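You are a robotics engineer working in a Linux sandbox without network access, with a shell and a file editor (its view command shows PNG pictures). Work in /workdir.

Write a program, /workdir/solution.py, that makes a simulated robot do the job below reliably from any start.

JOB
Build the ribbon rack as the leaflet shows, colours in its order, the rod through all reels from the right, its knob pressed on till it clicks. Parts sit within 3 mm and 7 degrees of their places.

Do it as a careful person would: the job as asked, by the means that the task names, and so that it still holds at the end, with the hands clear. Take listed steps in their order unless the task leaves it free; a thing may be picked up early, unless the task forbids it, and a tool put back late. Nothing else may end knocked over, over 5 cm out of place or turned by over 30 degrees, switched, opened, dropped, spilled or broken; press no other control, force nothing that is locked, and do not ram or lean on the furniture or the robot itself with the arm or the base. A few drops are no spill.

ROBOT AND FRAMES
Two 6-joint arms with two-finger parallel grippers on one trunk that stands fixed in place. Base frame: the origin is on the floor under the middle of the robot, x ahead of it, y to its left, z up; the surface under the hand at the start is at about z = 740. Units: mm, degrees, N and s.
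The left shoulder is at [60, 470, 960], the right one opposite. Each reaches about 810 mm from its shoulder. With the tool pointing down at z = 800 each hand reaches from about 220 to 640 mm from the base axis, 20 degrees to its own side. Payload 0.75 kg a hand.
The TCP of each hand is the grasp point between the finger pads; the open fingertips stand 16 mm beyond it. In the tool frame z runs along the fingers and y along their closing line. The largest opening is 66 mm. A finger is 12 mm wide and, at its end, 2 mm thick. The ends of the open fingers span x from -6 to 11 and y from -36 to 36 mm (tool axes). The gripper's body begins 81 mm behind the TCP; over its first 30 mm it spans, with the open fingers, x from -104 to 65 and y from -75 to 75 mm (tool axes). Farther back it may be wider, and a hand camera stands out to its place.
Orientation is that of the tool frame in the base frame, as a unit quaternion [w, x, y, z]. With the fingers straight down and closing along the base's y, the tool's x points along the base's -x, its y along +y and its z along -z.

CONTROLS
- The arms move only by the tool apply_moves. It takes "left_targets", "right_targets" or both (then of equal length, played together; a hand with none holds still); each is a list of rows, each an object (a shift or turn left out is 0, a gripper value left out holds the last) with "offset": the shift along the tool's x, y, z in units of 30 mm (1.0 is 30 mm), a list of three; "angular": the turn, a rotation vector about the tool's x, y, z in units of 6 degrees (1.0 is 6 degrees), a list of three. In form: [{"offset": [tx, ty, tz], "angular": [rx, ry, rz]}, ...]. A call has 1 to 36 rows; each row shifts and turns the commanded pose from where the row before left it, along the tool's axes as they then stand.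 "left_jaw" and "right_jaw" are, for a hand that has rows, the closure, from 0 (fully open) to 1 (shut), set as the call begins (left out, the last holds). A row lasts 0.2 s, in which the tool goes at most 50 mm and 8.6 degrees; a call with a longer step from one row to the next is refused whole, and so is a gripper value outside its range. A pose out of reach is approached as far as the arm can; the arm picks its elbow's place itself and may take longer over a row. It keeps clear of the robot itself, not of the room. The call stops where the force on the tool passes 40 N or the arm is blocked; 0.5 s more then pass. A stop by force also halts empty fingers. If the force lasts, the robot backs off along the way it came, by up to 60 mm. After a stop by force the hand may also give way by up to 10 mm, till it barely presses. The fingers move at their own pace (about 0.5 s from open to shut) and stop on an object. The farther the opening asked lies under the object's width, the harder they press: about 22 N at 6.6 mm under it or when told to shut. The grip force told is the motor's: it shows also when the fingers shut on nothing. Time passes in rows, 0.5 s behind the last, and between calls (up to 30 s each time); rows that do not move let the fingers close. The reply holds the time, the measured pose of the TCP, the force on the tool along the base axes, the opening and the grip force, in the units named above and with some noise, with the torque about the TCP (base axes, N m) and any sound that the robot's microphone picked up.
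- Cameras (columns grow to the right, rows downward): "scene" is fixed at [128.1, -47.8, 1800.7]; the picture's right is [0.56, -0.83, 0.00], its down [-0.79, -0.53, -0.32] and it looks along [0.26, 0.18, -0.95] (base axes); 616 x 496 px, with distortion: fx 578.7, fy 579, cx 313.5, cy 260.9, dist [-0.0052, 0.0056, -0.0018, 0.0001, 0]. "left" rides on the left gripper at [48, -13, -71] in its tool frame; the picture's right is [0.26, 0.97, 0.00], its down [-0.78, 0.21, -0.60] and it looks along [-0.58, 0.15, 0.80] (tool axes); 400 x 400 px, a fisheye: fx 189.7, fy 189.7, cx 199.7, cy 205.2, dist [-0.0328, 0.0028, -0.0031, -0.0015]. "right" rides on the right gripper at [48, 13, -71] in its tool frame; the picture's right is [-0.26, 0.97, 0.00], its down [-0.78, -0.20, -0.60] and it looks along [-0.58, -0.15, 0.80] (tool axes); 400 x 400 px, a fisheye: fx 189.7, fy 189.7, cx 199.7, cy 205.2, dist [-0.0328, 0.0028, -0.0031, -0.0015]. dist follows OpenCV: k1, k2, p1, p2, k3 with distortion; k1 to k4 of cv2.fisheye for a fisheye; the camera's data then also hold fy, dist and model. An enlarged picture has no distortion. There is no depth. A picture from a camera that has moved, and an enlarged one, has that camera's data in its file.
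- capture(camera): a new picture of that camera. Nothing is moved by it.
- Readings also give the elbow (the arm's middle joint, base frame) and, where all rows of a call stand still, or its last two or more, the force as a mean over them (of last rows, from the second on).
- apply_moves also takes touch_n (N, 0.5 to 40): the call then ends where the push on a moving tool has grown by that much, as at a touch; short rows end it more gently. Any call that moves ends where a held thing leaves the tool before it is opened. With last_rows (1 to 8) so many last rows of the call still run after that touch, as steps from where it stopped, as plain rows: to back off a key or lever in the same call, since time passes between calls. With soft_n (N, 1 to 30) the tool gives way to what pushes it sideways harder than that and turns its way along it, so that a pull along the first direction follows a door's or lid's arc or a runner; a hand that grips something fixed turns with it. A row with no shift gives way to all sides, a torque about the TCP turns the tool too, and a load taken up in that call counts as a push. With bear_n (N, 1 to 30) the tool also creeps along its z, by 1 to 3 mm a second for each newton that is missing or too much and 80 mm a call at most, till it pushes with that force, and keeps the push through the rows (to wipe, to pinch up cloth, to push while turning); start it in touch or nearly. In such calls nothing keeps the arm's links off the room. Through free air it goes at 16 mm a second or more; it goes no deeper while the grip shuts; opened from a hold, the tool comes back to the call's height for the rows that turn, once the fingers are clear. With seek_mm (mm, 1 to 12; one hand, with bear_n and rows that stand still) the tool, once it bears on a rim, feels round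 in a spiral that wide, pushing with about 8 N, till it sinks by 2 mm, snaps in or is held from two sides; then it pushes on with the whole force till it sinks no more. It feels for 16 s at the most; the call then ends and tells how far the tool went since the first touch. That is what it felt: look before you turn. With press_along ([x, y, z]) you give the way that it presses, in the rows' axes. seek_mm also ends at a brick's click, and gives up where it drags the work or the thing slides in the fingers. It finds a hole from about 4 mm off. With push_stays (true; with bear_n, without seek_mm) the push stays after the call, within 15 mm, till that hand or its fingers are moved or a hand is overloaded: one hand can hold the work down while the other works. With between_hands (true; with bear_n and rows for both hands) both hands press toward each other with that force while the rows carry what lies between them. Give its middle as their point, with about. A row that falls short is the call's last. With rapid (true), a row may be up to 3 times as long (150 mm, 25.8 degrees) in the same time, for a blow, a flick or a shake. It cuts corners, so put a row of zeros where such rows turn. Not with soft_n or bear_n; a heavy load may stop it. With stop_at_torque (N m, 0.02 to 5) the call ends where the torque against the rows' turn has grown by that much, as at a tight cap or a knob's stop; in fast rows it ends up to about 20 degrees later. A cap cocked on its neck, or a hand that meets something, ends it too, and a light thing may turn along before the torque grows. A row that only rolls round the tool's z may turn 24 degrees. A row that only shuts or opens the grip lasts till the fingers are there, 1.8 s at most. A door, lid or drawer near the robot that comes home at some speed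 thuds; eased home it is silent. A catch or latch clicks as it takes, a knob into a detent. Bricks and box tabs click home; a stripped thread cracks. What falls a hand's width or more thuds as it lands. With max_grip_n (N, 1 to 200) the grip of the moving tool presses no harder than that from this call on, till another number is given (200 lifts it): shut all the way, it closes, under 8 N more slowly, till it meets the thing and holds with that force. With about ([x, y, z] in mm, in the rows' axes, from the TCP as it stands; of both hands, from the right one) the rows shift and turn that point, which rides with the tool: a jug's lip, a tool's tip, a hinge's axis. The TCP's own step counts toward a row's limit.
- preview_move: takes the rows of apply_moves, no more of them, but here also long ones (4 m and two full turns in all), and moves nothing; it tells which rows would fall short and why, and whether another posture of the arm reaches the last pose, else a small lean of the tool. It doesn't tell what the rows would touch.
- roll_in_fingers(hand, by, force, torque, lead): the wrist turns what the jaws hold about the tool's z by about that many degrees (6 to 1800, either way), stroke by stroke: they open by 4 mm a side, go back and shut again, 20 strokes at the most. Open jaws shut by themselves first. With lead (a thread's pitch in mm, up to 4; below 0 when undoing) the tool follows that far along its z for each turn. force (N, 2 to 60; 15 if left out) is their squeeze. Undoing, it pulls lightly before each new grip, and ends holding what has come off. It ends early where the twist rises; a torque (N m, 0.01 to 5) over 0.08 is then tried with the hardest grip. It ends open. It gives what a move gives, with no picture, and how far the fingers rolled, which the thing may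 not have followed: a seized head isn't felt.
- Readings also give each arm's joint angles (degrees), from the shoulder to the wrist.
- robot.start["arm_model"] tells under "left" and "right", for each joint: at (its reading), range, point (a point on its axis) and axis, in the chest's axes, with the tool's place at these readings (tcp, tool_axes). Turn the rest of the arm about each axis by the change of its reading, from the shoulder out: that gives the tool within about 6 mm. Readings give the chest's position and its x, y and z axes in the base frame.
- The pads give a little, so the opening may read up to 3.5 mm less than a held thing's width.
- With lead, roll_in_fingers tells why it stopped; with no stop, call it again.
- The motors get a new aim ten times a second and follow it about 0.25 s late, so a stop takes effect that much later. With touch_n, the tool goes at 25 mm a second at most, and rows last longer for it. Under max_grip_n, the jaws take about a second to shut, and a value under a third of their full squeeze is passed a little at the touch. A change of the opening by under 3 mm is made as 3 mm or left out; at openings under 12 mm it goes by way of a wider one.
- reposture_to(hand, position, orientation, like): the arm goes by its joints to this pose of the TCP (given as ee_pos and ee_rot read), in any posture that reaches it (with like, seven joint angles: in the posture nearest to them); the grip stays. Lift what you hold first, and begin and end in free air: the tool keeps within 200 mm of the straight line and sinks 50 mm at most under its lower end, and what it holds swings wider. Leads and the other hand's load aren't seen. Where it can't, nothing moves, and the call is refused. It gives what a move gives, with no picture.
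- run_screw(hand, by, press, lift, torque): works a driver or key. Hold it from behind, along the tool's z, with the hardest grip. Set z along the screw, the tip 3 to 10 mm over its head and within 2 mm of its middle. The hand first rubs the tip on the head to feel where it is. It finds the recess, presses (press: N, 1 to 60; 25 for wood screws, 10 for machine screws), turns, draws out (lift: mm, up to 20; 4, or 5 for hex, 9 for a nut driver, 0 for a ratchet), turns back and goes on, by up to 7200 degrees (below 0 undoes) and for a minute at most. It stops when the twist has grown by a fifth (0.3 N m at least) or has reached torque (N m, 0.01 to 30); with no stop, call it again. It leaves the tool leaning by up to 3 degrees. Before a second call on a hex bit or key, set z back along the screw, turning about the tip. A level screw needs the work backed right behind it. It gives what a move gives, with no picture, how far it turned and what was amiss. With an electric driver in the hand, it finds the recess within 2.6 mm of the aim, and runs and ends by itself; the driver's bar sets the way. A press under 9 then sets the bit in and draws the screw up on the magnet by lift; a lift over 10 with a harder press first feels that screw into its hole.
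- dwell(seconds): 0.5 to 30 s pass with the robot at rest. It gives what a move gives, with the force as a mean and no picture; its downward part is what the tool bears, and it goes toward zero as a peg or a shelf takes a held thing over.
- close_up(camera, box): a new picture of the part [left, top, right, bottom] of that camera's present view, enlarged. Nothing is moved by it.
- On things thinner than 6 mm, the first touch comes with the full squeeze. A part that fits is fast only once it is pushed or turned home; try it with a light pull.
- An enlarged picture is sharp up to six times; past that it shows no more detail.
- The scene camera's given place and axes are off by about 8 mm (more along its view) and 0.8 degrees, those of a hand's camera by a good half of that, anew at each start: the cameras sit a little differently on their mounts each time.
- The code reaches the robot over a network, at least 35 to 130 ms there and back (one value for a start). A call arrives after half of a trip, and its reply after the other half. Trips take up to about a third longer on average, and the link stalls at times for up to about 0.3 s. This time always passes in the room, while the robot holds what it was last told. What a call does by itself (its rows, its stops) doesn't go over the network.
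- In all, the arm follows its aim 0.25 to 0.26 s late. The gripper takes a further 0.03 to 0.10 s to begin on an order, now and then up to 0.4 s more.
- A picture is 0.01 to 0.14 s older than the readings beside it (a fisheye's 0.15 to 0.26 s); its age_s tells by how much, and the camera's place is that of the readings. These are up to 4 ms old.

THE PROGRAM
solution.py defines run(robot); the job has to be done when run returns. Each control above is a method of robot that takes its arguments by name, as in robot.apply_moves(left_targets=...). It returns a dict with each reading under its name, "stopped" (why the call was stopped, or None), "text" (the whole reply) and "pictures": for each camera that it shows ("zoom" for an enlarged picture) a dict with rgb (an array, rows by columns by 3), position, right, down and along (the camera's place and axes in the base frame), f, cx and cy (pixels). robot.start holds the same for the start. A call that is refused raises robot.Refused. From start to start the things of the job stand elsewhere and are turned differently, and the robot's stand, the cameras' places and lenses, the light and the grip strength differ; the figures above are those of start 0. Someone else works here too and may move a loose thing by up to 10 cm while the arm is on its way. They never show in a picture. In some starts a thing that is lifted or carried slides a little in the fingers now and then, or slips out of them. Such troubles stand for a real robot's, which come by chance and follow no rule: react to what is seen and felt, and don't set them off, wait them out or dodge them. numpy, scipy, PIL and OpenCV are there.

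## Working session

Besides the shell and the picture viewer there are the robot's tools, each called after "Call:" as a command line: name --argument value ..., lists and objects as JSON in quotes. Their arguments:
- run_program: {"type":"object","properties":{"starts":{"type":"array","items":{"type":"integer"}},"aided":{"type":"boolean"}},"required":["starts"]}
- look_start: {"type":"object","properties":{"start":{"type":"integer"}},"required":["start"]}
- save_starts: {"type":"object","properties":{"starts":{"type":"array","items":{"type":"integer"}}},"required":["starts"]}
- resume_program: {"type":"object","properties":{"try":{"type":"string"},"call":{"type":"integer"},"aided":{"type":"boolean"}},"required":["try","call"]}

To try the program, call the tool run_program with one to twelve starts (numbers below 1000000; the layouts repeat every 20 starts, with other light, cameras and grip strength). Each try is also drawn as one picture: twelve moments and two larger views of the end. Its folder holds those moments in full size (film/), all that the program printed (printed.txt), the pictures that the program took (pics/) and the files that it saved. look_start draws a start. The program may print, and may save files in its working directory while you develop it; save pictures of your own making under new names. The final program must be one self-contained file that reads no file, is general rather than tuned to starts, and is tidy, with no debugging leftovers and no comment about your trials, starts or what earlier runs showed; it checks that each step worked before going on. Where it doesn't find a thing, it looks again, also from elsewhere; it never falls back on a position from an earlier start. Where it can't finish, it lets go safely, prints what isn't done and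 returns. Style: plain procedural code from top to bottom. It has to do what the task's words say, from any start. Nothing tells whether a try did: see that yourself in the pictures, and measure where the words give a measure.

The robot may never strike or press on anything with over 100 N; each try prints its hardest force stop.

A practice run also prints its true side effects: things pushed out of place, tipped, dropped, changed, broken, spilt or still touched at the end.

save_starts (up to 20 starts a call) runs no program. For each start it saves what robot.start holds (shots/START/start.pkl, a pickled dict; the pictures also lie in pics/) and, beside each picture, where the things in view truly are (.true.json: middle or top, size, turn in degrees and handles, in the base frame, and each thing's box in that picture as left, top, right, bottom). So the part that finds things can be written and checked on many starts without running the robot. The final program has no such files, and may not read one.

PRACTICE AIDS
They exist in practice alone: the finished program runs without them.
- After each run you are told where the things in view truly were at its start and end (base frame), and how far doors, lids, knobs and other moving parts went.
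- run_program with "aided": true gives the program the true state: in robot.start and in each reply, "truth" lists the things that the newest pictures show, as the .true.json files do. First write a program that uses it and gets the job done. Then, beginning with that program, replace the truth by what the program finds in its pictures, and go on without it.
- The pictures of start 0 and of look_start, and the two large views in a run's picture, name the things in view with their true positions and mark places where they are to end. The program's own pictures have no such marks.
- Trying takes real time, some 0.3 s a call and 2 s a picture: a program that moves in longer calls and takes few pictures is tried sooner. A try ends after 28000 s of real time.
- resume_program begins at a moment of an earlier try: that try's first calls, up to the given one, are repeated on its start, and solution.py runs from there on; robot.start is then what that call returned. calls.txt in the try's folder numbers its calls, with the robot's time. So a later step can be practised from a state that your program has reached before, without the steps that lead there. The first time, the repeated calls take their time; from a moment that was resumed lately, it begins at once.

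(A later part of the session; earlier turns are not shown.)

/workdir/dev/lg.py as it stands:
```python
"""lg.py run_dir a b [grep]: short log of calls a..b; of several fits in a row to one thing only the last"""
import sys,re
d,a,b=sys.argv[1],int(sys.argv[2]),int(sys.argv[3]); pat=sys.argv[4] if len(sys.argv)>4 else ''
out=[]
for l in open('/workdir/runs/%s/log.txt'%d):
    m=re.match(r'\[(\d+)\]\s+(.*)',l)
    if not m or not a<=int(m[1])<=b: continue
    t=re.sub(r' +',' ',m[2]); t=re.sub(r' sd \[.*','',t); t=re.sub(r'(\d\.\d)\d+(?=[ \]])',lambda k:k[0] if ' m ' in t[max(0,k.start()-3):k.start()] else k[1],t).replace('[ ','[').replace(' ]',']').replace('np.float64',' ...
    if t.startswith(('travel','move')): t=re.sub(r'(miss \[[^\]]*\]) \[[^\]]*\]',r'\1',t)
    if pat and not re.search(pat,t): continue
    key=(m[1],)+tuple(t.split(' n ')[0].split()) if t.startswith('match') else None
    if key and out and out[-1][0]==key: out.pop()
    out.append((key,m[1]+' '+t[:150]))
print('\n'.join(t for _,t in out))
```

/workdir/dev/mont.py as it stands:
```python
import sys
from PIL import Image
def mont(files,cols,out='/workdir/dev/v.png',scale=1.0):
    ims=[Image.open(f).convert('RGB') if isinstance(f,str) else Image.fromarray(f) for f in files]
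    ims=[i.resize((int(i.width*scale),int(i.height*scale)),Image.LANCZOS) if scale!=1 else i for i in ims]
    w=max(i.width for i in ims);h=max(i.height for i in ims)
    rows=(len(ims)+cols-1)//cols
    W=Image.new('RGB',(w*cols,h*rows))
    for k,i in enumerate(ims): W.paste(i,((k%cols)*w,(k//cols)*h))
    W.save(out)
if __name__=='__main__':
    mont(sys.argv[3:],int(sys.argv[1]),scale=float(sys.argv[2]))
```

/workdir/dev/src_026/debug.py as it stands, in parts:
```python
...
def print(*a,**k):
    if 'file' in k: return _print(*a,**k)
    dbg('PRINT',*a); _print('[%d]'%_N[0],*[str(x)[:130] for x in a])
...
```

View /workdir/dev/v.png

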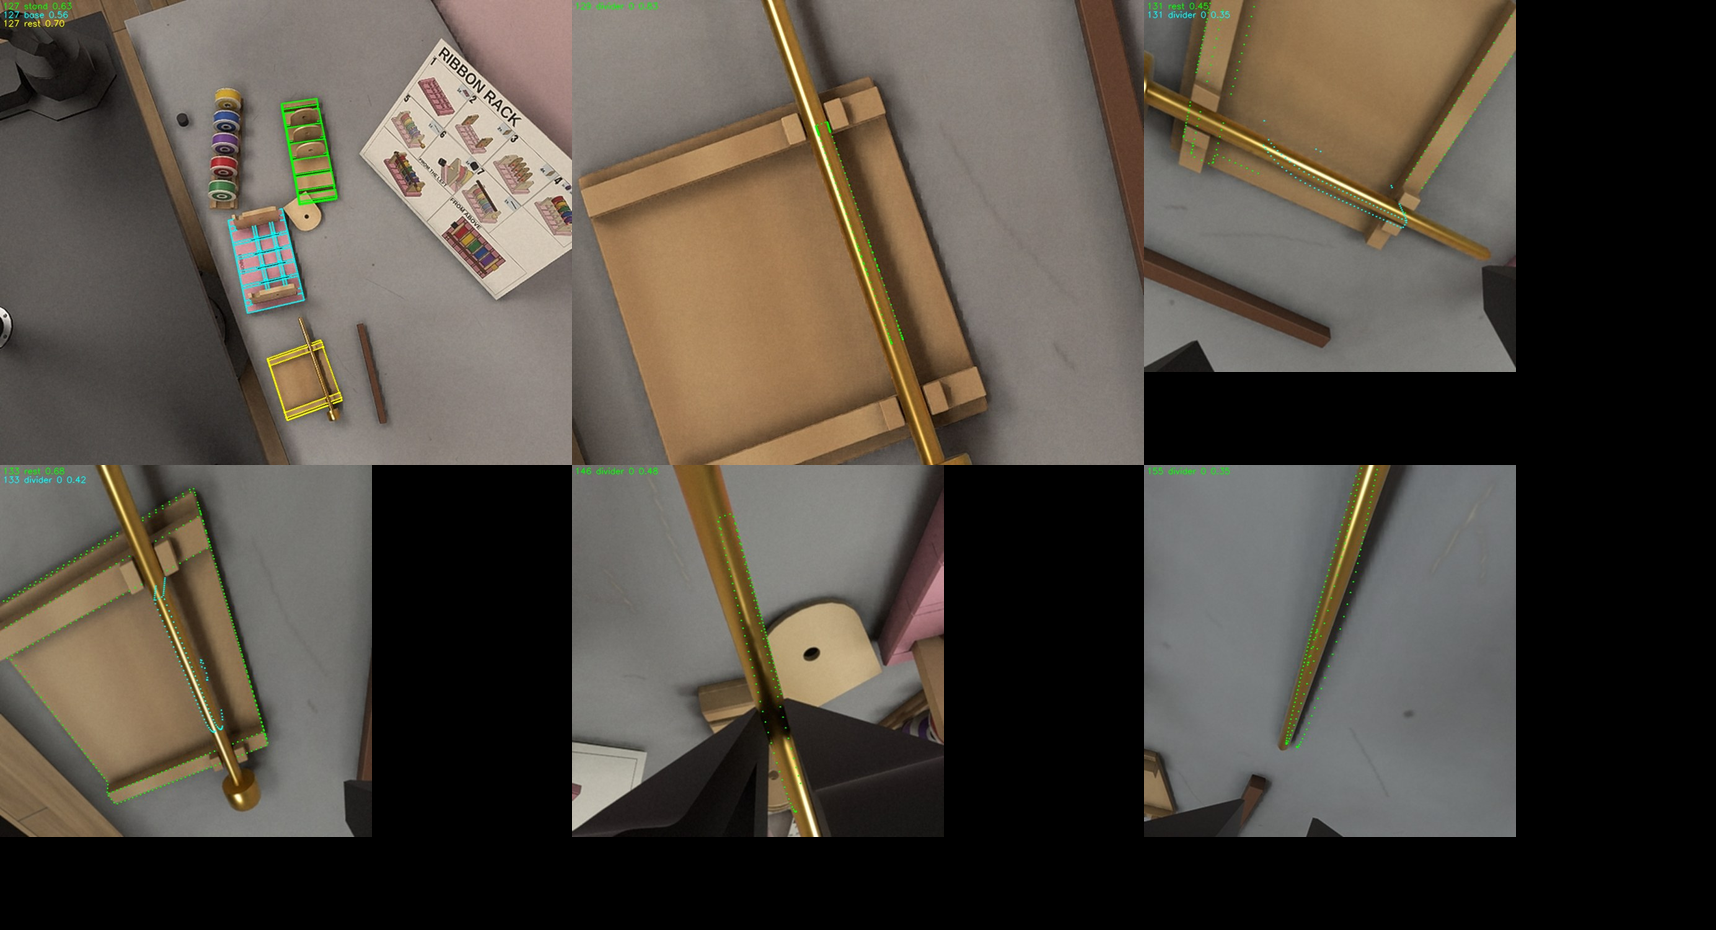

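```bash
cd /workdir/dev; for s in 22 24 25 29 36 20; do echo == $s; python3 lg.py 026_start$s 60 2000 'INJECT|STOPPED|FIND|FOUND|TRUE|no camera|no hand' | cut -c1-110 | sed 's/PRINT Trouble while setting in//' | head -24; done
```

```text
== 22
89 INJECT end 0 row 11 of 19
96 FIND end 0
104 FOUND end 0 scene [402.5 134.5 746.4] yaw -101.4 up [-0.9 -0.0 0.2]
105 TRUE end 0 (([-6.4, -12.5, -0.1]), [410.0, 110.0, 755.0], -101.0, 77)
197 INJECT divider 3 row 3 of 22
204 FIND divider 3
240 FOUND divider 3 left [455.4 206.9 770.4] yaw 88.0 up [-0.4 -0.8 0.2]
241 TRUE divider 3 (([-23.1, -120.2, -1.9]), [444.0, 333.0, 783.0], -91.0, 0)
249 FIND divider 3
302 FOUND divider 3 left [436. 207.7 768.3] yaw 88.0 up [-0.4 -0.8 0.2]
303 TRUE divider 3 (([-43.3, -120.5, -6.7]), [444.0, 333.0, 783.0], -91.0, 0)
308 FIND divider 3
359 FOUND divider 3 left [438.1 207.9 766.6] yaw 88.0 up [-0.4 -0.8 0.2]
360 TRUE divider 3 (([-40.9, -119.9, -7.2]), [444.0, 333.0, 783.0], -91.0, 0)
365 FIND divider 3
409 FOUND divider 3 left [321.3 -100.7 794.4] yaw 78.0 up [-0.0 1. -0.0]
410 TRUE divider 3 (([-20. , -74.3, 9.]), [377.0, -34.0, 785.0], -101.0, 0)
424 FIND divider 3
515 TRUE divider 3 (([-58. , -95. , 9.4]), [378.0, -35.0, 785.0], -101.0, 0)
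515  the divider 3: no camera shows the divider 3
517 FIND divider 3
608 TRUE divider 3 (([-128. , -200. , -8.4]), [378.0, -35.0, 785.0], -101.0, 0)
608  the divider 3: no camera shows the divider 3
== 24
116 INJECT divider 0 row 11 of 15
123 FIND divider 0
213 TRUE divider 0 (([-351.4, -417. , 13.1]), [681.0, 89.0, 770.0], -83.0, 90)
213  the divider 0: no camera shows the divider 0
215 FIND divider 0
225 FOUND divider 0 scene [386.1 -235.5 751.4] yaw -176.2 up [-0.1 -0.9 0.0]
226 TRUE divider 0 (([-292.6, -361. , -18.3]), [681.0, 89.0, 770.0], -83.0, 90)
237 STOPPED stopped in row 3 (right hand): the held thing left the tool; the commanded pose is now the measure
243 FIND divider 0
289 TRUE divider 0 (([-297.1, -362. , 49.2]), [681.0, 89.0, 770.0], -83.0, 90)
== 25
171 INJECT divider 3 row 13 of 21
178 FIND divider 3
272 TRUE divider 3 (([-129., -398., -11.]), [339.0, -2.0, 753.0], -15.0, 94)
272  the divider 3: no camera shows the divider 3
274 FIND divider 3
367 TRUE divider 3 (([-118.4, 136. , 23.5]), [339.0, -2.0, 753.0], -15.0, 94)
367  the divider 3: no camera shows the divider 3
369 FIND divider 3
477 TRUE divider 3 (([-77.3, -482.1, 23.5]), [339.0, -2.0, 753.0], -15.0, 94)
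477  the divider 3: no camera shows the divider 3
479 FIND divider 3
574 TRUE divider 3 (([-119. , 136.5, 23.5]), [339.0, -2.0, 753.0], -15.0, 94)
574  the divider 3: no camera shows the divider 3
576 FIND divider 3
588 FOUND divider 3 scene [445.5 -356.6 744.] yaw -0.1 up [-0.0 -1. 0.0]
589 TRUE divider 3 (([21.5, -302. , -40.5]), [424.0, -18.0, 785.0], -105.0, 0)
611 FIND divider 3
693 TRUE divider 3 (([-193. , 465.9, -15.]), [441.0, 42.0, 785.0], -105.0, 0)
693  the divider 3: no camera shows the divider 3
== 29
78 INJECT end 0 row 10 of 20
85 FIND end 0
93 FOUND end 0 scene [457.1 226.2 784.9] yaw -101.0 up [-0. 1. -0.]
94 TRUE end 0 (([8.8, 2.5, -1.1]), [411.0, 231.0, 786.0], -101.0, 90)
148 INJECT divider 1 row 8 of 19
155 FIND divider 1
248 TRUE divider 1 (([-223., 98., -15.]), [418.0, 22.0, 785.0], -108.0, 0)
248  the divider 1: no camera shows the divider 1
250 FIND divider 1
344 TRUE divider 1 (([-177.6, -171.4, -8.4]), [418.0, 22.0, 785.0], -108.0, 0)
344  the divider 1: no camera shows the divider 1
346 FIND divider 1
437 TRUE divider 1 (([-168., 88., -15.]), [418.0, 22.0, 785.0], -108.0, 0)
437  the divider 1: no camera shows the divider 1
439 FIND divider 1
547 TRUE divider 1 (([-183.9, -169.8, -8.4]), [418.0, 22.0, 785.0], -108.0, 0)
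547  the divider 1: no camera shows the divider 1
549 FIND divider 1
640 TRUE divider 1 (([-153., -192., -15.]), [418.0, 22.0, 785.0], -108.0, 0)
640  the divider 1: no camera shows the divider 1
642 FIND divider 1
733 TRUE divider 1 (([-173., 78., -15.]), [418.0, 22.0, 785.0], -108.0, 0)
733  the divider 1: no camera shows the divider 1
== 36
147 STOPPED stopped in row 18 (left hand): the held thing left the tool; the commanded pose is now the measure
152 FIND divider 2
240 TRUE divider 2 (([-204., -44., -15.]), [394.0, 14.0, 785.0], -96.0, 0)
240  the divider 2: no camera shows the divider 2
242 FIND divider 2
258 FOUND divider 2 right [183.6 28.2 801.2] yaw -179.5 up [-0.3 -0.8 -0.3]
259 TRUE divider 2 (([-205.9, -19.5, 2.8]), [394.0, 14.0, 785.0], -96.0, 0)
260  the divider 2: no hand can lay the divider 2 where it is handy
262  the divider 2: no hand can lay the divider 2 where it is handy
264  the divider 2: no hand can lay the divider 2 where it is handy
266  the divider 2: no hand can lay the divider 2 where it is handy
268  the divider 2: no hand can lay the divider 2 where it is handy
== 20
98 INJECT divider 0 row 4 of 16
105 FIND divider 0
122 FOUND divider 0 left [455.1 330. 746.] yaw -81.6 up [0. 0. 1.]
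123 TRUE divider 0 (([1.9, -4. , -0.4]), [453.0, 334.0, 783.0], -81.0, 0)
198 INJECT divider 2 row 12 of 21
205 FIND divider 2
213 FOUND divider 2 scene [446.6 178.2 770.] yaw -93.7 up [-0. -1. 0.]
214 TRUE divider 2 (([0.1, -4.1, 0.]), [483.0, 180.0, 770.0], -93.0, 90)
286 INJECT reel 0 row 2 of 13
293 FIND reel 0
302 FOUND reel 0 scene [291.8 261.7 777.5] yaw -98.0 up [0. 0. 1.]
303 TRUE reel 0 (([-1.2, -3.3, -1.5]), [293.0, 265.0, 779.0], 172.0, 90)
366 INJECT reel 3 row 12 of 18
373 FIND reel 3
381 FOUND reel 3 scene [398.9 178.9 762.2] yaw 80.0 up [0.9 0.0 0.3]
382 TRUE reel 3 (([-1.1, -3.1, 0.2]), [400.0, 182.0, 762.0], -61.0, 23)
502 INJECT rod row 3 of 5
511 FIND rod
520 FOUND rod scene [395. -206.8 751.6] yaw -95.1 up [-0.0 -0.0 1.]
521 TRUE rod (([-1.7, -3. , -1.7]), [404.0, -121.0, 756.0], -86.0, 88)
591 FIND rod
599 FOUND rod scene [423.3 -73.1 757.9] yaw -95.5 up [-0.6 0.0 0.7]
600 TRUE rod (([-1.4, -3.1, -0.5]), [431.0, -5.0, 810.0], -117.0, 52)
680 PRINT Trouble while laying the bar: no hand can lay the bar where it is handy
```

```bash
cd /workdir/dev; f(){ n=$2; while [ ! -f ../runs/026_start$1/ov_0${n}_s.jpg ]; do n=$((n+1)); done; echo ../runs/026_start$1/ov_0${n}_s.jpg; }; python3 mont.py 3 0.68 $(f 22 205) $(f 24 124) $(f 25 179) $(f 29 156) $(f 36 153) $(f 20 592)
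```

```text
(no output)
```

View /workdir/dev/v.png

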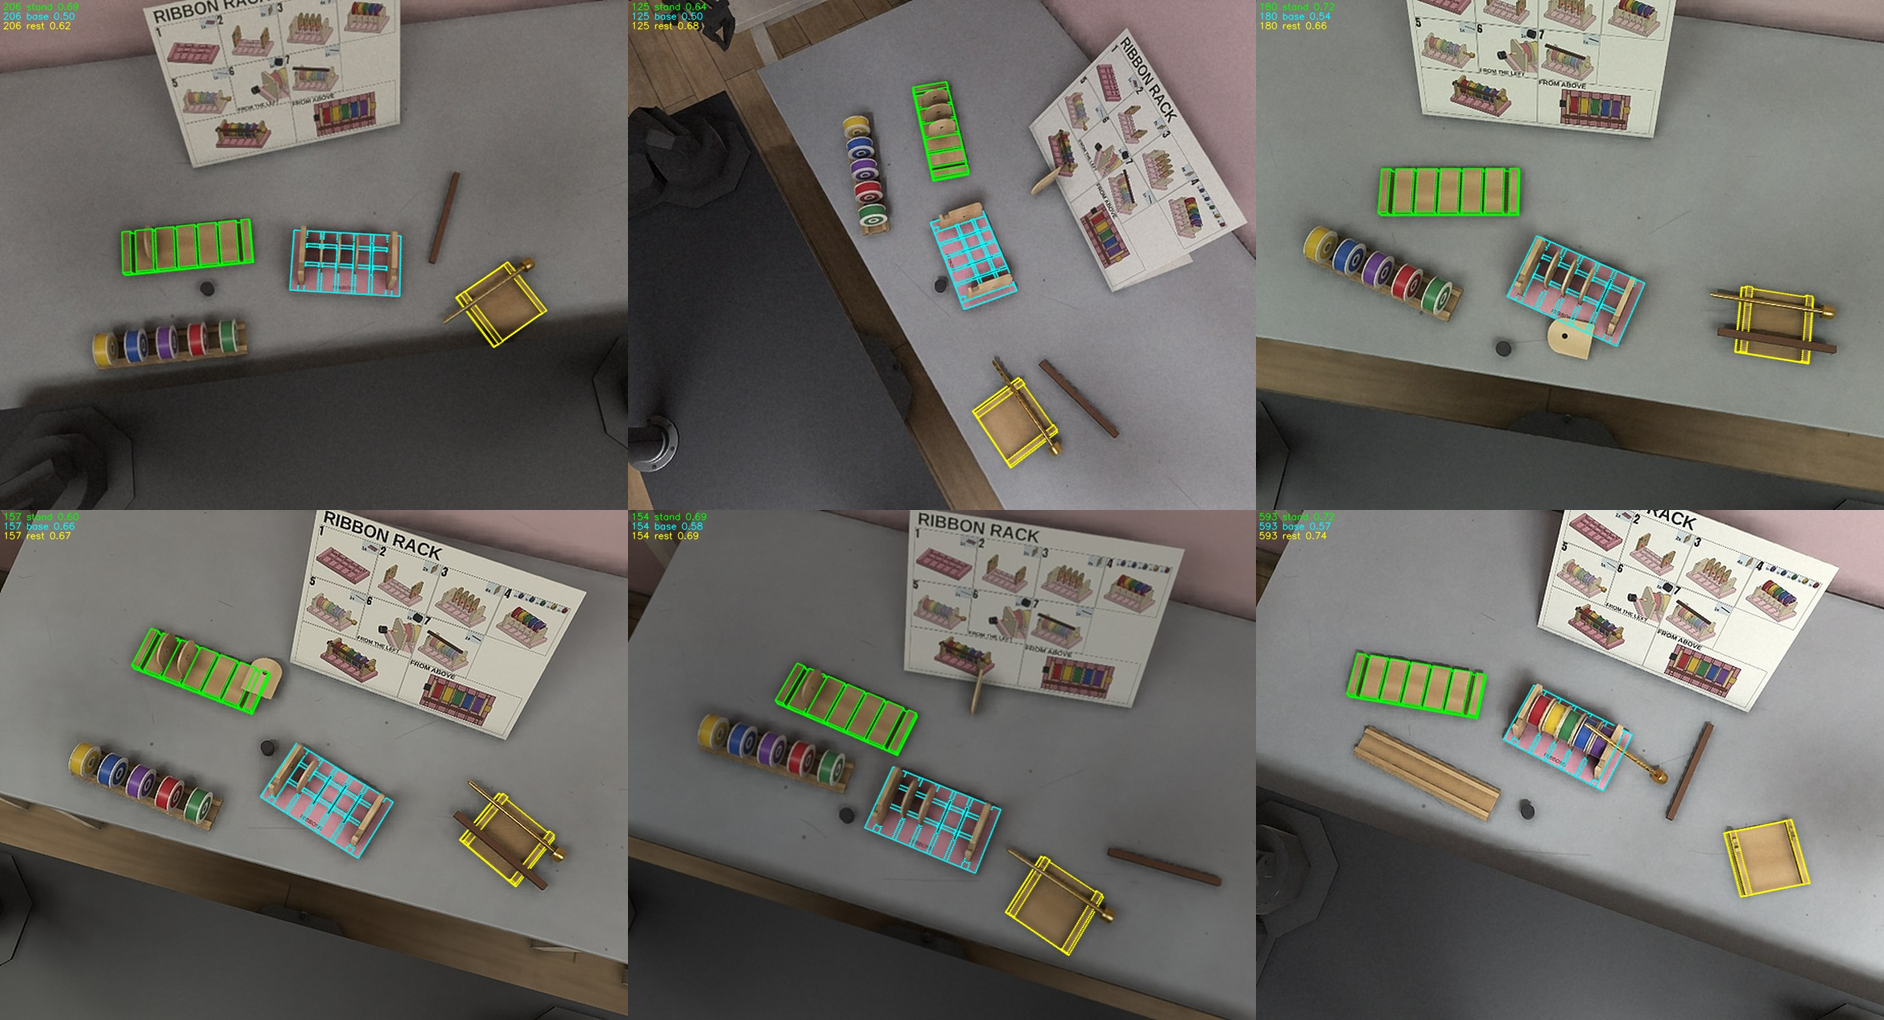

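```bash
cd /workdir/dev; python3 lg.py 026_start20 470 500 'match left (base|rod)|move|WORK|PRINT' | cut -c1-120; echo; python3 lg.py 026_start20 560 583 'match left|move|WORK|PRINT' | cut -c1-120
```

```text
471 move right at [385.4 -217.6 801.4] miss [-1.3 5.8 2.2] F [-4.1, -5.3, 0.7] w 22.5
472 match left base n 222 m 0.56 odd 0.4 chg [0.1 0.1 0.1 -0.0 -0.0 -0.1]
472 match left rod n 154 m 0.72 odd 4.8 chg [1.2 0.0 -0.1 -0.0 -0.4 -0.9]
472 WORK rod [178.2 1.8 -1.5 0.3 -0.8 -0.7]
473 move right at [380.6 -231.6 801.2] miss [0.3 -0.1 1.5] F [1.8, 1.8, -3.0] w 22.5
474 match left base n 223 m 0.53 odd 0.9 chg [0.3 0. 0.2 -0.0 -0.0 -0.2]
474 match left rod n 150 m 0.73 odd 3.9 chg [-1.6 0.0 0.3 -0. -0.3 -0.5]
474 WORK rod [190.5 0.0 -1.3 0.1 -0.5 -0.5]
480 move right at [384.2 -216.2 802.2] miss [0.1 3.6 1.3] F [-3.5, -4.3, 0.8] w 22.5
481 match left base n 225 m 0.56 odd 0.3 chg [0.1 0.1 0.1 0.0 -0.0 -0.0]
481 match left rod n 150 m 0.72 odd 6.3 chg [1.5 -0.3 0.0 0.0 -0.9 -1.0]
481 WORK rod [176.6 -0.2 -0.7 0.1 -1.2 -0.7]
483 match left base n 285 m 0.67 odd 6.0 chg [-1.9 0.5 1.5 0.0 0.2 0.4]
484 move right at [392.1 -207.3 799.5] miss [-3.6 11.4 3.6] F [-3.8, -8.1, 1.0] w 22.5
485 match left base n 358 m 0.61 odd 8.8 chg [-8.0 1.2 -0.3 0.0 -0.0 0.3]
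486 move right at [387.9 -216.3 800.8] miss [-0.2 -0.4 1.7] F [3.8, 2.7, -3.1] w 22.5
487 move right at [395.9 -199. 800.6] miss [-3.2 10.6 4.5] F [-4.1, -8.6, -0.4] w 22.5
488 match left base n 367 m 0.62 odd 8.4 chg [-7.4 1.2 -0.4 0.0 -0.0 0.2]
489 move right at [390.4 -207.6 801.1] miss [0.9 -0.9 1.5] F [3.3, 2.2, -2.6] w 22.5
490 move right at [400.9 -191.6 800.1] miss [-2.8 9.9 3.5] F [-4.6, -8.6, -0.1] w 22.8
491 match left base n 366 m 0.65 odd 5.9 chg [-6.6 1.3 -0.2 0.0 -0.0 0.2]
492 move right at [394.8 -199.9 800.5] miss [0.2 -0.8 2.1] F [3.1, 2.4, -2.2] w 22.5
493 move right at [400.8 -186.8 799.1] miss [-3.3 12.0 4.6] F [-3.5, -9.1, 0.0] w 22.8
494 match left base n 335 m 0.68 odd 1.8 chg [-3.2 0.5 -0.1 0.0 -0.0 0.0]
495 move right at [396.7 -196.9 801.2] miss [-0.0 0.5 1.4] F [2.9, 1.3, -2.4] w 22.8
496 move right at [404.5 -183.4 795.9] miss [-3.7 11.3 4.8] F [-4.8, -9.0, 0.6] w 22.8
497 match left base n 324 m 0.70 odd 0.6 chg [-1.4 0.4 -0.0 0.0 -0.0 0.0]
498 move right at [397. -191.3 801.4] miss [0.8 -1.2 1.2] F [3.0, 1.7, -1.8] w 22.5
498 PRINT Trouble while threading the rod: the rod does not get through

560 move right at [408.1 -175.2 802.1] miss [-3.5 12.5 3.2] F [-4.7, -9.1, 0.4] w 22.2
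561 match left base n 351 m 0.66 odd 3.1 chg [-5.1 0.8 -0. 0.0 -0.0 0.0]
562 move right at [401.1 -183.6 801.4] miss [1.0 -0.8 1.4] F [3.6, 1.7, -2.5] w 22.2
563 move right at [409.7 -168.2 800.3] miss [-1.2 10.1 3.4] F [-4.4, -8.8, -0.2] w 22.2
564 match left base n 357 m 0.66 odd 3.4 chg [-5.4 0.7 -0.0 0.0 -0.0 0.0]
565 move right at [402.8 -176.3 802.4] miss [1.1 -1.2 0.4] F [1.4, 1.2, -3.2] w 22.2
566 move right at [409.2 -165.2 799.4] miss [-3.2 12.9 4.4] F [-4.8, -8.9, -0.9] w 22.2
567 match left base n 320 m 0.72 odd 0.1 chg [-0.1 0.1 0.0 0.0 -0.0 -0.]
568 move right at [403.9 -174.1 800.9] miss [0.7 -0.7 1.8] F [3.0, 2.3, -2.7] w 22.2
569 move right at [408.6 -152.4 800.5] miss [-0.4 -0.0 0.3] F [-2.3, -2.6, 1.0] w 22.2
570 match left base n 308 m 0.73 odd 0.1 chg [0.0 0. 0.0 0.0 -0.0 -0.]
571 move right at [412.9 -128.7 803.9] miss [-1.0 0.9 -0.3] F [-2.1, -2.4, 0.5] w 22.2
572 match left base n 322 m 0.71 odd 0.4 chg [-0.1 -0.0 -0.1 0.0 0.0 0.]
573 move right at [417.3 -98.4 804.2] miss [-1.1 1.4 -0.9] F [-2.3, -3.6, 1.5] w 22.2
574 match left base n 318 m 0.71 odd 0.2 chg [-0.0 0.0 -0.1 0.0 0. -0.]
575 move right at [423. -68.3 803.9] miss [-2.1 2.0 -1.2] F [-3.1, -4.1, 1.7] w 22.2
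576 match left base n 310 m 0.73 odd 0.0 chg [0.0 0.0 -0.0 0.0 -0.0 -0.0]
577 move right at [428.8 -39.6 803.9] miss [-3.8 3.9 -1.5] F [-2.9, -5.1, 0.4] w 22.2
578 match left base n 317 m 0.73 odd 0.0 chg [-0.0 0.1 -0.0 0.0 -0. 0.0]
579 move right at [436.6 -4.5 802.3] miss [-6.9 6.7 -0.2] F [-4.9, -6.6, 0.9] w 22.2
580 match left base n 310 m 0.73 odd 0.1 chg [-0.0 -0. 0.0 0.0 -0. -0.0]
581 match left base n 203 m 0.75 odd 0.1 chg [-0.1 0.0 0.0 0.0 0.0 0.0]
581 match left rod n 110 m 0.24 odd 4.4 chg [-4.2 1.3 11.0 0.0 13.1 -3.9]
581 PRINT Trouble while threading the rod: the camera does not show the rod in the fingers
```

```bash
cd /workdir/dev; python3 lg.py 026_start20 455 471 'match left (end|rod)|move|WORK|PRINT|settle' | cut -c1-120; R=../runs/026_start20; ls $R | grep -E "ov_04[6-9]" | tr '\n' ' '; python3 mont.py 3 0.9 $R/ov_0464_l.jpg $R/ov_0472_l.jpg $R/ov_0481_l.jpg $R/ov_0485_l.jpg $R/ov_0576_l.jpg $R/ov_0581_l.jpg
```

```text
457 settle right True 3 from [-0.2 -1.7 -0.5] [-0.0 0.2 -0.1] to [-0.5 -1. -1.1] [-0.0 0.3 -0.0]
459 move right at [413.6 -349.5 798.6] miss [0.2 -0.6 1.5] F [-0.9, -0.4, -2.7] w 22.5
463 match left rod n 197 m 0.75 odd 4.0 chg [2.6 -0.1 -0.1 0.0 -1.7 -0.6]
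463 match left end 1 n 298 m 0.61 odd 1.5 chg [-0.2 0.2 0.2 -0.0 0.0 0.1]
463 WORK rod [214.6 -0.8 8.5 -0.4 -1.7 -0.6]
464 move right at [382.2 -231.5 800.2] miss [1.7 0.4 1.9] F [-2.3, -0.7, 1.0] w 22.5
465 match left rod n 204 m 0.76 odd 2.0 chg [-0.4 -0.7 -0.5 -0.0 -0.6 -0.0]
465 match left end 1 n 298 m 0.60 odd 0.9 chg [-0.1 0.2 0.1 -0.0 0.0 0.1]
465 WORK rod [192.9 -2.1 -2.4 -0.1 -0.8 -0.1]
467 match left rod n 154 m 0.72 odd 5.5 chg [-1.3 1.5 -1.3 0. 1.9 -0.3]
467 match left end 1 n 246 m 0.55 odd 1.1 chg [-0.3 0.1 -0.1 -0.1 -0.4 0.1]
467 WORK rod [189.5 3.2 -1.6 -0.0 1.1 -0.0]
470 settle right True 3 from [0.9 -3.4 -1.8] [0.0 -1.1 0.0] to [0.1 -0.4 0.3] [0.1 -0.2 0.]
471 move right at [385.4 -217.6 801.4] miss [-1.3 5.8 2.2] F [-4.1, -5.3, 0.7] w 22.5
ov_0463_l.jpg ov_0465_l.jpg ov_0467_l.jpg ov_0472_l.jpg ov_0474_l.jpg ov_0481_l.jpg ov_0483_l.jpg ov_0485_l.jpg ov_0488_l.jpg ov_0491_l.jpg ov_0494_l.jpg ov_0497_l.jpg Traceback (most recent call last):
  File "/workdir/dev/mont.py", line 12, in <module>
    mont(sys.argv[3:],int(sys.argv[1]),scale=float(sys.argv[2]))
    ~~~~^^^^^^^^^^^^^^^^^^^^^^^^^^^^^^^^^^^^^^^^^^^^^^^^^^^^^^^^
  File "/workdir/dev/mont.py", line 4, in mont
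    ims=[Image.open(f).convert('RGB') if isinstance(f,str) else Image.fromarray(f) for f in files]
         ~~~~~~~~~~^^^
    fp = builtins.open(filename, "rb")
FileNotFoundError: [Errno 2] No such file or directory: '../runs/026_start20/ov_0464_l.jpg'
```

View /workdir/dev/v.png

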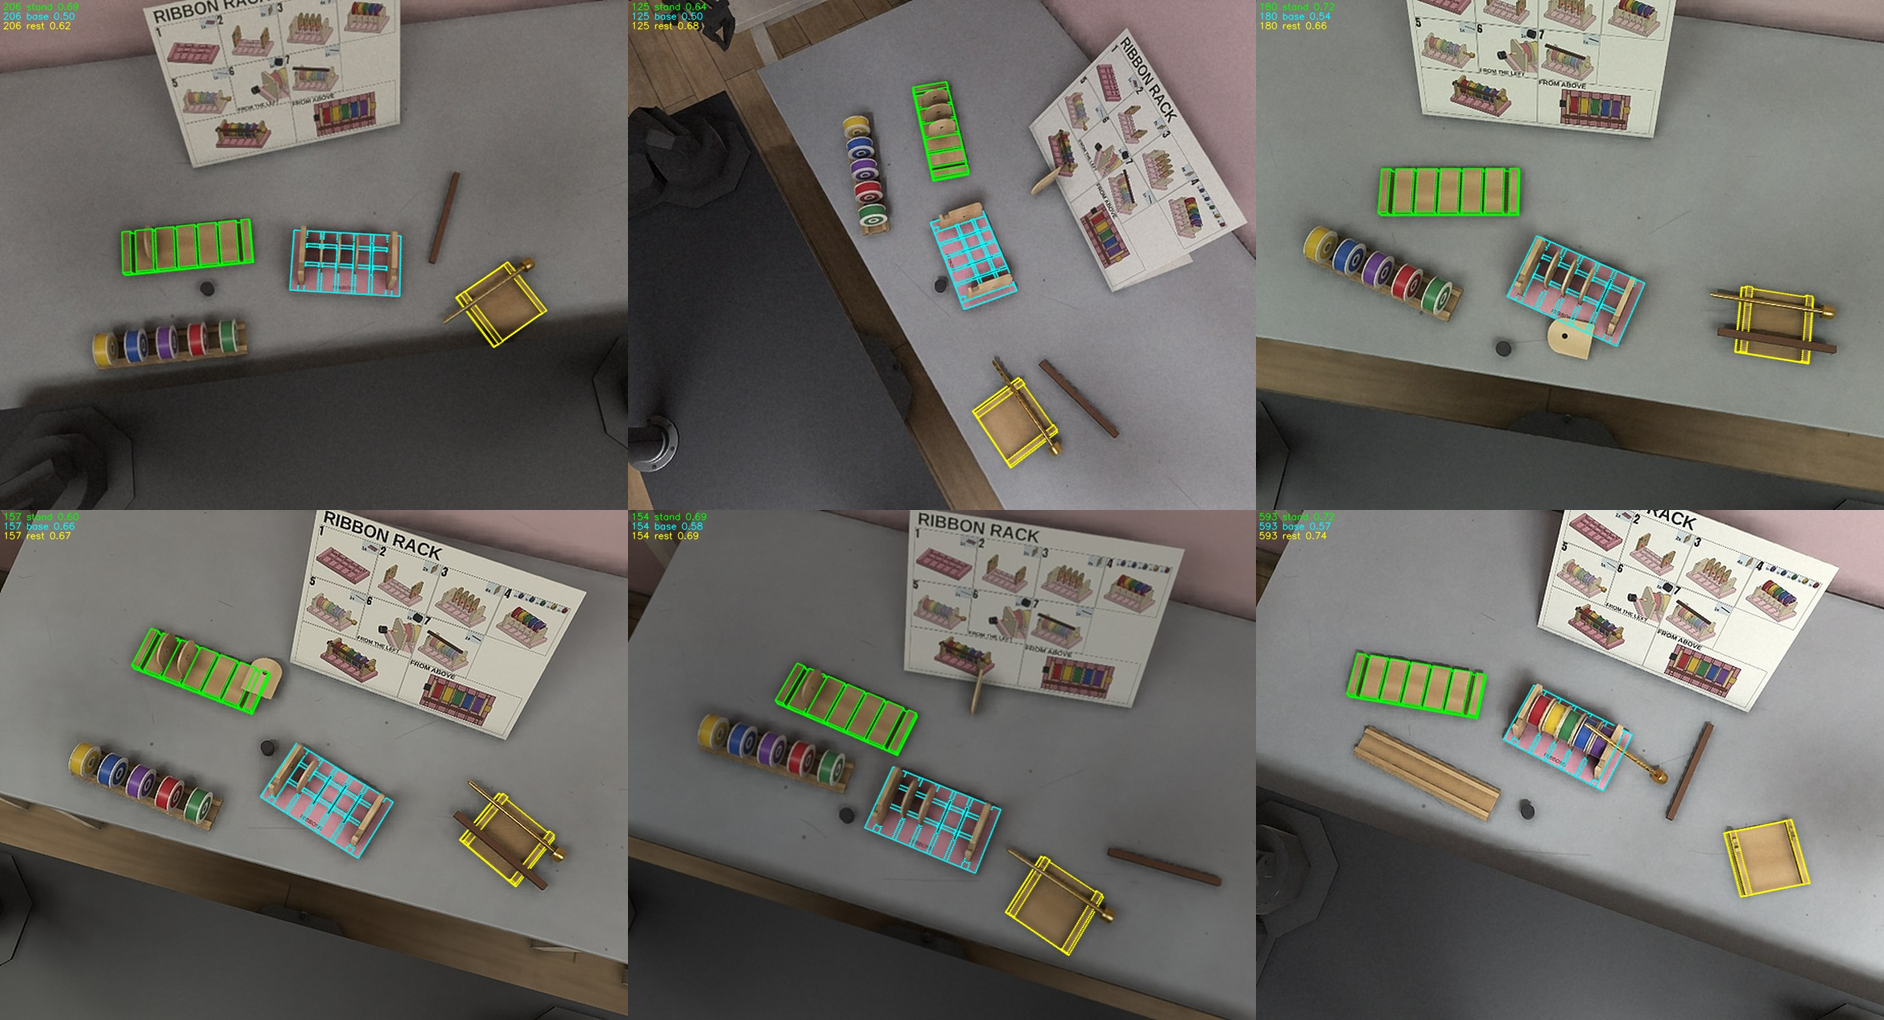

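```bash
cd /workdir/dev; R=../runs/026_start20; python3 mont.py 3 0.75 $R/ov_0465_l.jpg $R/ov_0467_l.jpg $R/ov_0472_l.jpg $R/ov_0481_l.jpg $R/ov_0485_l.jpg $R/ov_0581_l.jpg && echo ok
```

```text
ok
```

View /workdir/dev/v.png

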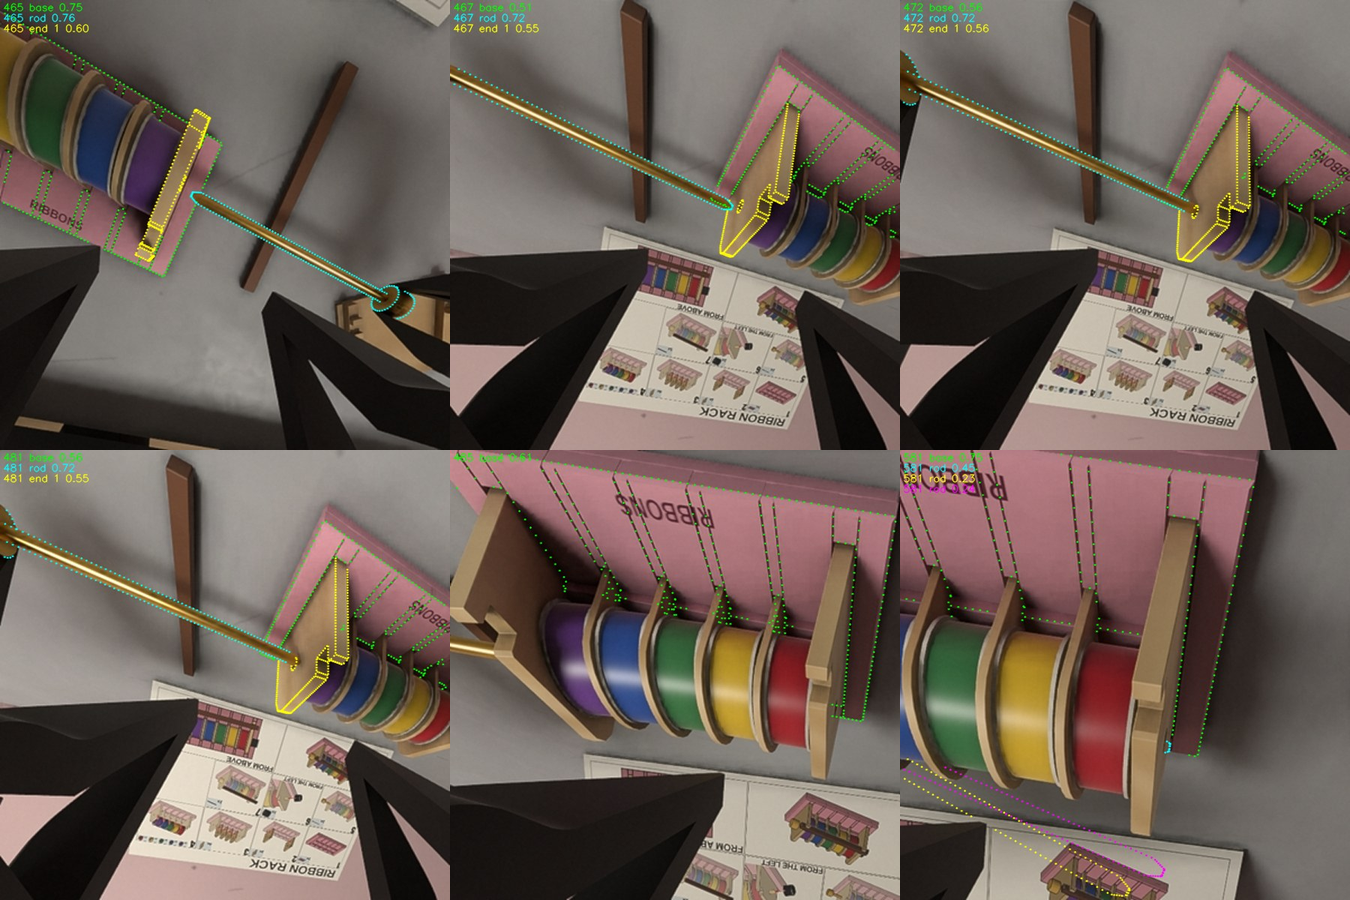

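```bash
cd /workdir/dev; cat > t_thr.py <<'E'
import glob,re,numpy as np,sys
for d in sorted(glob.glob('/workdir/runs/%s_start*/log.txt'%sys.argv[1])):
    t=open(d).read()
    if 'STEP threading' not in t: continue
    t=t.split('STEP threading',1)[1].split('STEP pressing')[0]
    s=[]
    for l in t.split('\n'):
        m=re.search(r'move right at .* miss \[([^\]]*)\] \[[^\]]*\] F \[([^\]]*)\]',l)
        if m:
            x=np.array(m[1].split(),float); F=np.array(m[2].split(','),float)
            if F[1]<-0.5: s.append('%.0f/%+.0f'%(x[1],-x[2]))
        m=re.search(r'WORK rod \[([^\]]*)\]',l)
        if m:
            x=np.array(m[1].split(),float)
            if 165<x[0]<184: s.append('(tip %.0f y%+.1f z%+.1f)'%(x[0]-99.5,x[1]-184*np.radians(x[5]),x[2]+184*np.radians(x[4])))
        if 'PRINT' in l: s.append('TROUBLE')
    print(d.split('/')[-2],' '.join(s))
E
python3 t_thr.py '02[236]'; grep -h "SEAT reel 4\|SEAT end 1" ../runs/026_start{20,26,37,38}/log.txt
```

```text
022_start0 1/-0 1/-0 (tip 74 y+2.5 z-1.8) 2/-0 2/+0 2/-0 3/-0 4/-0 4/-2
022_start10 -1/-0 1/-1 1/-0 (tip 74 y+0.5 z-0.4) 1/+0 2/-0 2/-0 3/-0 3/+0 4/+0
022_start13 2/-1 1/+0 (tip 74 y+2.5 z-0.7) 2/-0 2/+0 1/+0 2/-0 3/-0 4/-1
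022_start14 0/+0 1/-1 (tip 74 y+1.4 z-2.0) 1/-1 1/-1 1/-2 1/-1 3/-1 2/-2
022_start2 -0/-0 (tip 72 y+1.2 z-0.2) 1/-1 1/-1 0/-1 1/-1 1/-2 1/-1
022_start3 -0/-0 0/-1 1/-1 (tip 73 y+2.5 z-0.5) 1/-0 2/-1 2/-1 2/-1 2/-1 4/-2
022_start4 0/-1 1/-1 2/-1 (tip 75 y+0.8 z-0.8) 1/-1 3/-2 3/-1 4/-1 4/-1 5/-2
022_start5 0/+0 (tip 73 y+0.6 z-0.6) 1/-0 1/-1 2/-2 2/-1 1/-0 4/-2
022_start6 TROUBLE TROUBLE TROUBLE TROUBLE TROUBLE TROUBLE TROUBLE TROUBLE TROUBLE TROUBLE TROUBLE TROUBLE TROUBLE TROUBLE TROUBLE TROUBLE TROUBLE TROUBLE TROUBLE TROUBLE TROUBLE
022_start9 1/-0 1/-0 (tip 73 y+0.9 z-1.7) 2/-1 1/-1 1/-2 2/-2 2/-2 3/-3
023_start1 0/-0 (tip 73 y+0.9 z-1.0) 1/+0 2/+0 1/-0 2/-0 2/-1 2/-1
023_start12 -0/+1 -1/-0 -0/-1 (tip 72 y+1.8 z-2.5) 1/-0 2/-1 2/-1 2/-1 1/-1 0/-1
023_start13 2/-0 2/-1 (tip 74 y-1.5 z+0.3) 2/-1 2/-1 2/-2 4/-3 4/-2
023_start15 0/-1 (tip 73 y+0.7 z-1.8) 1/-1 2/-1 3/-2 2/-1 1/-2 2/-2
023_start16 1/-2 0/+0 10/-2 (tip 83 y+5.2 z-2.1) 9/-1 (tip 82 y+4.9 z-0.7) 10/-4 (tip 83 y+1.1 z-4.8) 10/-2 (tip 83 y+3.1 z-2.7) 10/-3 (tip 83 y+1.9 z-3.4) TROUBLE -1/-1 1/-1 (tip 73 y+3.3 z-4.4) 2/-1 3/-0 2/-1 2/-1 4/-1 4/-1
023_start17 0/+0 -0/-1 1/-1 (tip 74 y+0.8 z-1.6) 2/+0 3/+0 4/-0 4/-1 4/-1 6/-1
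023_start18 1/-1 1/-0 (tip 74 y+2.3 z-2.7) 2/-1 2/-1 3/-1 4/-2 3/-2 5/-2 TROUBLE 0/+0 1/+0 (tip 73 y+2.6 z-1.8) 1/+0 2/-0 3/-1 3/-1 4/-1 4/-1 TROUBLE 8/-2 (tip 80 y+6.4 z-2.7) 7/-2 (tip 80 y+3.8 z-2.0) 9/-2 (tip 81 y+5.0 z-6.8) 1/-1 (tip 74 y+3.1 z-1.7) 1/-1 2/-2 2/-2 3/-3 2/-3 4/-3
023_start19 (tip 74 y+2.0 z-1.8) 1/-0 1/-0 2/-0 2/-0 2/-0 2/-0
023_start6 1/-1 1/-0 (tip 74 y+2.0 z-1.5) 1/-0 2/-1 3/-1 5/-2 6/-2 3/-3 TROUBLE 1/-1 1/-1 1/-1 (tip 75 y+2.0 z-2.0) 1/-1 2/-2 3/-2 2/-2 3/-2 4/-3
023_start7 1/-0 (tip 73 y+2.9 z-0.7) 0/-1 2/-1 3/-1 1/-2 2/-2 2/-2
023_start8 0/-1 1/-1 (tip 74 y+1.2 z-1.2) 1/-1 2/-1 3/-2 2/-1 2/-1 3/-2
026_start20 -1/-0 0/-2 6/-2 (tip 79 y+4.3 z-4.2) 4/-1 (tip 77 y+2.2 z-4.6) 11/-4 11/-5 10/-4 12/-5 11/-5 TROUBLE TROUBLE TROUBLE 1/-1 0/-0 6/-2 (tip 78 y+4.3 z-2.5) 4/-1 (tip 77 y+4.5 z-2.6) 13/-4 13/-3 10/-3 13/-4 -0/-0 1/+0 1/+1 2/+1 4/+2 7/+0 TROUBLE TROUBLE 1/+0 1/-1 2/-1 (tip 75 y+4.9 z-3.9) 3/-0 3/-0 4/-1 4/-0 5/-1 7/-2
026_start26 1/+1 1/-1 (tip 74 y+4.5 z-3.9) 3/-0 3/-1 3/-1 7/-1 6/-2 7/-1 6/-2 6/-1 6/-3 6/-2
026_start37 2/+0 1/-1 (tip 74 y+4.8 z-4.5) 4/-1 5/-2 5/-2 5/-1 5/-2 7/-2
026_start38 1/-1 1/-1 3/-1 (tip 75 y+5.0 z-3.6) 3/-1 4/-1 6/-1 6/-1 7/-2 9/-3 10/-4 7/-3
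[73]   SEAT end 1 [-0.32  0.71 -0.02  0.43  0.25 -0.31]
[448]   SEAT reel 4 [ 0.88 -0.9  -2.35 -0.    1.69  0.1 ]
[107]   SEAT end 1 [-0.28  0.39 -0.01  0.41  0.17  0.02]
[297]   SEAT reel 4 [ 0.36 -0.34  0.72  0.    0.4  -0.23]
[86]   SEAT end 1 [-0.01  0.8  -0.08  0.35  0.18 -0.  ]
[303]   SEAT reel 4 [-0.32 -0.19  0.12 -0.   -0.51 -1.33]
[174]   SEAT end 1 [-0.11  0.85 -0.2   0.38  0.22 -0.21]
[430]   SEAT reel 4 [-0.16 -0.2  -0.16 -0.    0.6  -0.17]
```

```bash
cd /workdir/dev; python3 lg.py 026_start20 581 591 | cut -c1-130; for s in 38 26; do python3 lg.py 026_start$s 0 2000 'PRINT' | cut -c1-120; done
```

```text
581 match left base n 203 m 0.75 odd 0.1 chg [-0.1 0.0 0.0 0.0 0.0 0.0]
581 match left rod n 110 m 0.24 odd 4.4 chg [-4.2 1.3 11.0 0.0 13.1 -3.9]
581 PRINT Trouble while threading the rod: the camera does not show the rod in the fingers
581 REGROUP
584 jaw right 42 42.0 0.0
585 move right at [436.2 -3.4 850.5] miss [0.3 -0.4 1.9] F [0.6, 0.3, -1.7] w 52.2
585 STEP threading the rod
586 travel left at [214.7 530.8 1060.9] miss [0.2 -0.7 -0.8] room 76 w 66.0 3.6s
586 GRASP right rod ease 23.0 z [0.0 0.4 -0.9] y [-0.9 0.1 -0.]
587 travel right at [435.3 -4.6 846.7] miss [1.1 0.5 1.3] room 69 w 42.0 1.3s
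588 match right base n 122 m 0.60 odd 7.2 chg [0.3 3.3 0.6 0.4 0.4 -0.4]
588 match right rod n 65 m 0.24 odd 25.0 chg [4.5 4.6 -2.6 -0.1 1.9 2.4]
588 PRINT Trouble while threading the rod: the rod is not where it was
588 REGROUP
591 move right at [433.6 -3.9 894.9] miss [0.2 -0.3 0.9] F [-0.8, 0.2, -2.0] w 52.2
591 FIND rod
25 PRINT Trouble while finding the parts: the ribbons' colours cannot be made out
72 PRINT Trouble while laying the base: the base is not where it was
158 PRINT Trouble while setting in the end 1: the end 1 does not go into its slot
288 PRINT Trouble while setting in the divider 3: the divider 3 does not go into its slot
561 PRINT The rack is built.
52 PRINT Trouble while laying the base: stopped in row 3 (right hand): the held thing left the tool; the commanded pose 
54 PRINT Trouble while laying the base: the base has slipped out of the fingers
401 PRINT Trouble while laying the bar: the bar is not where it was
438 PRINT The rack is built.
```

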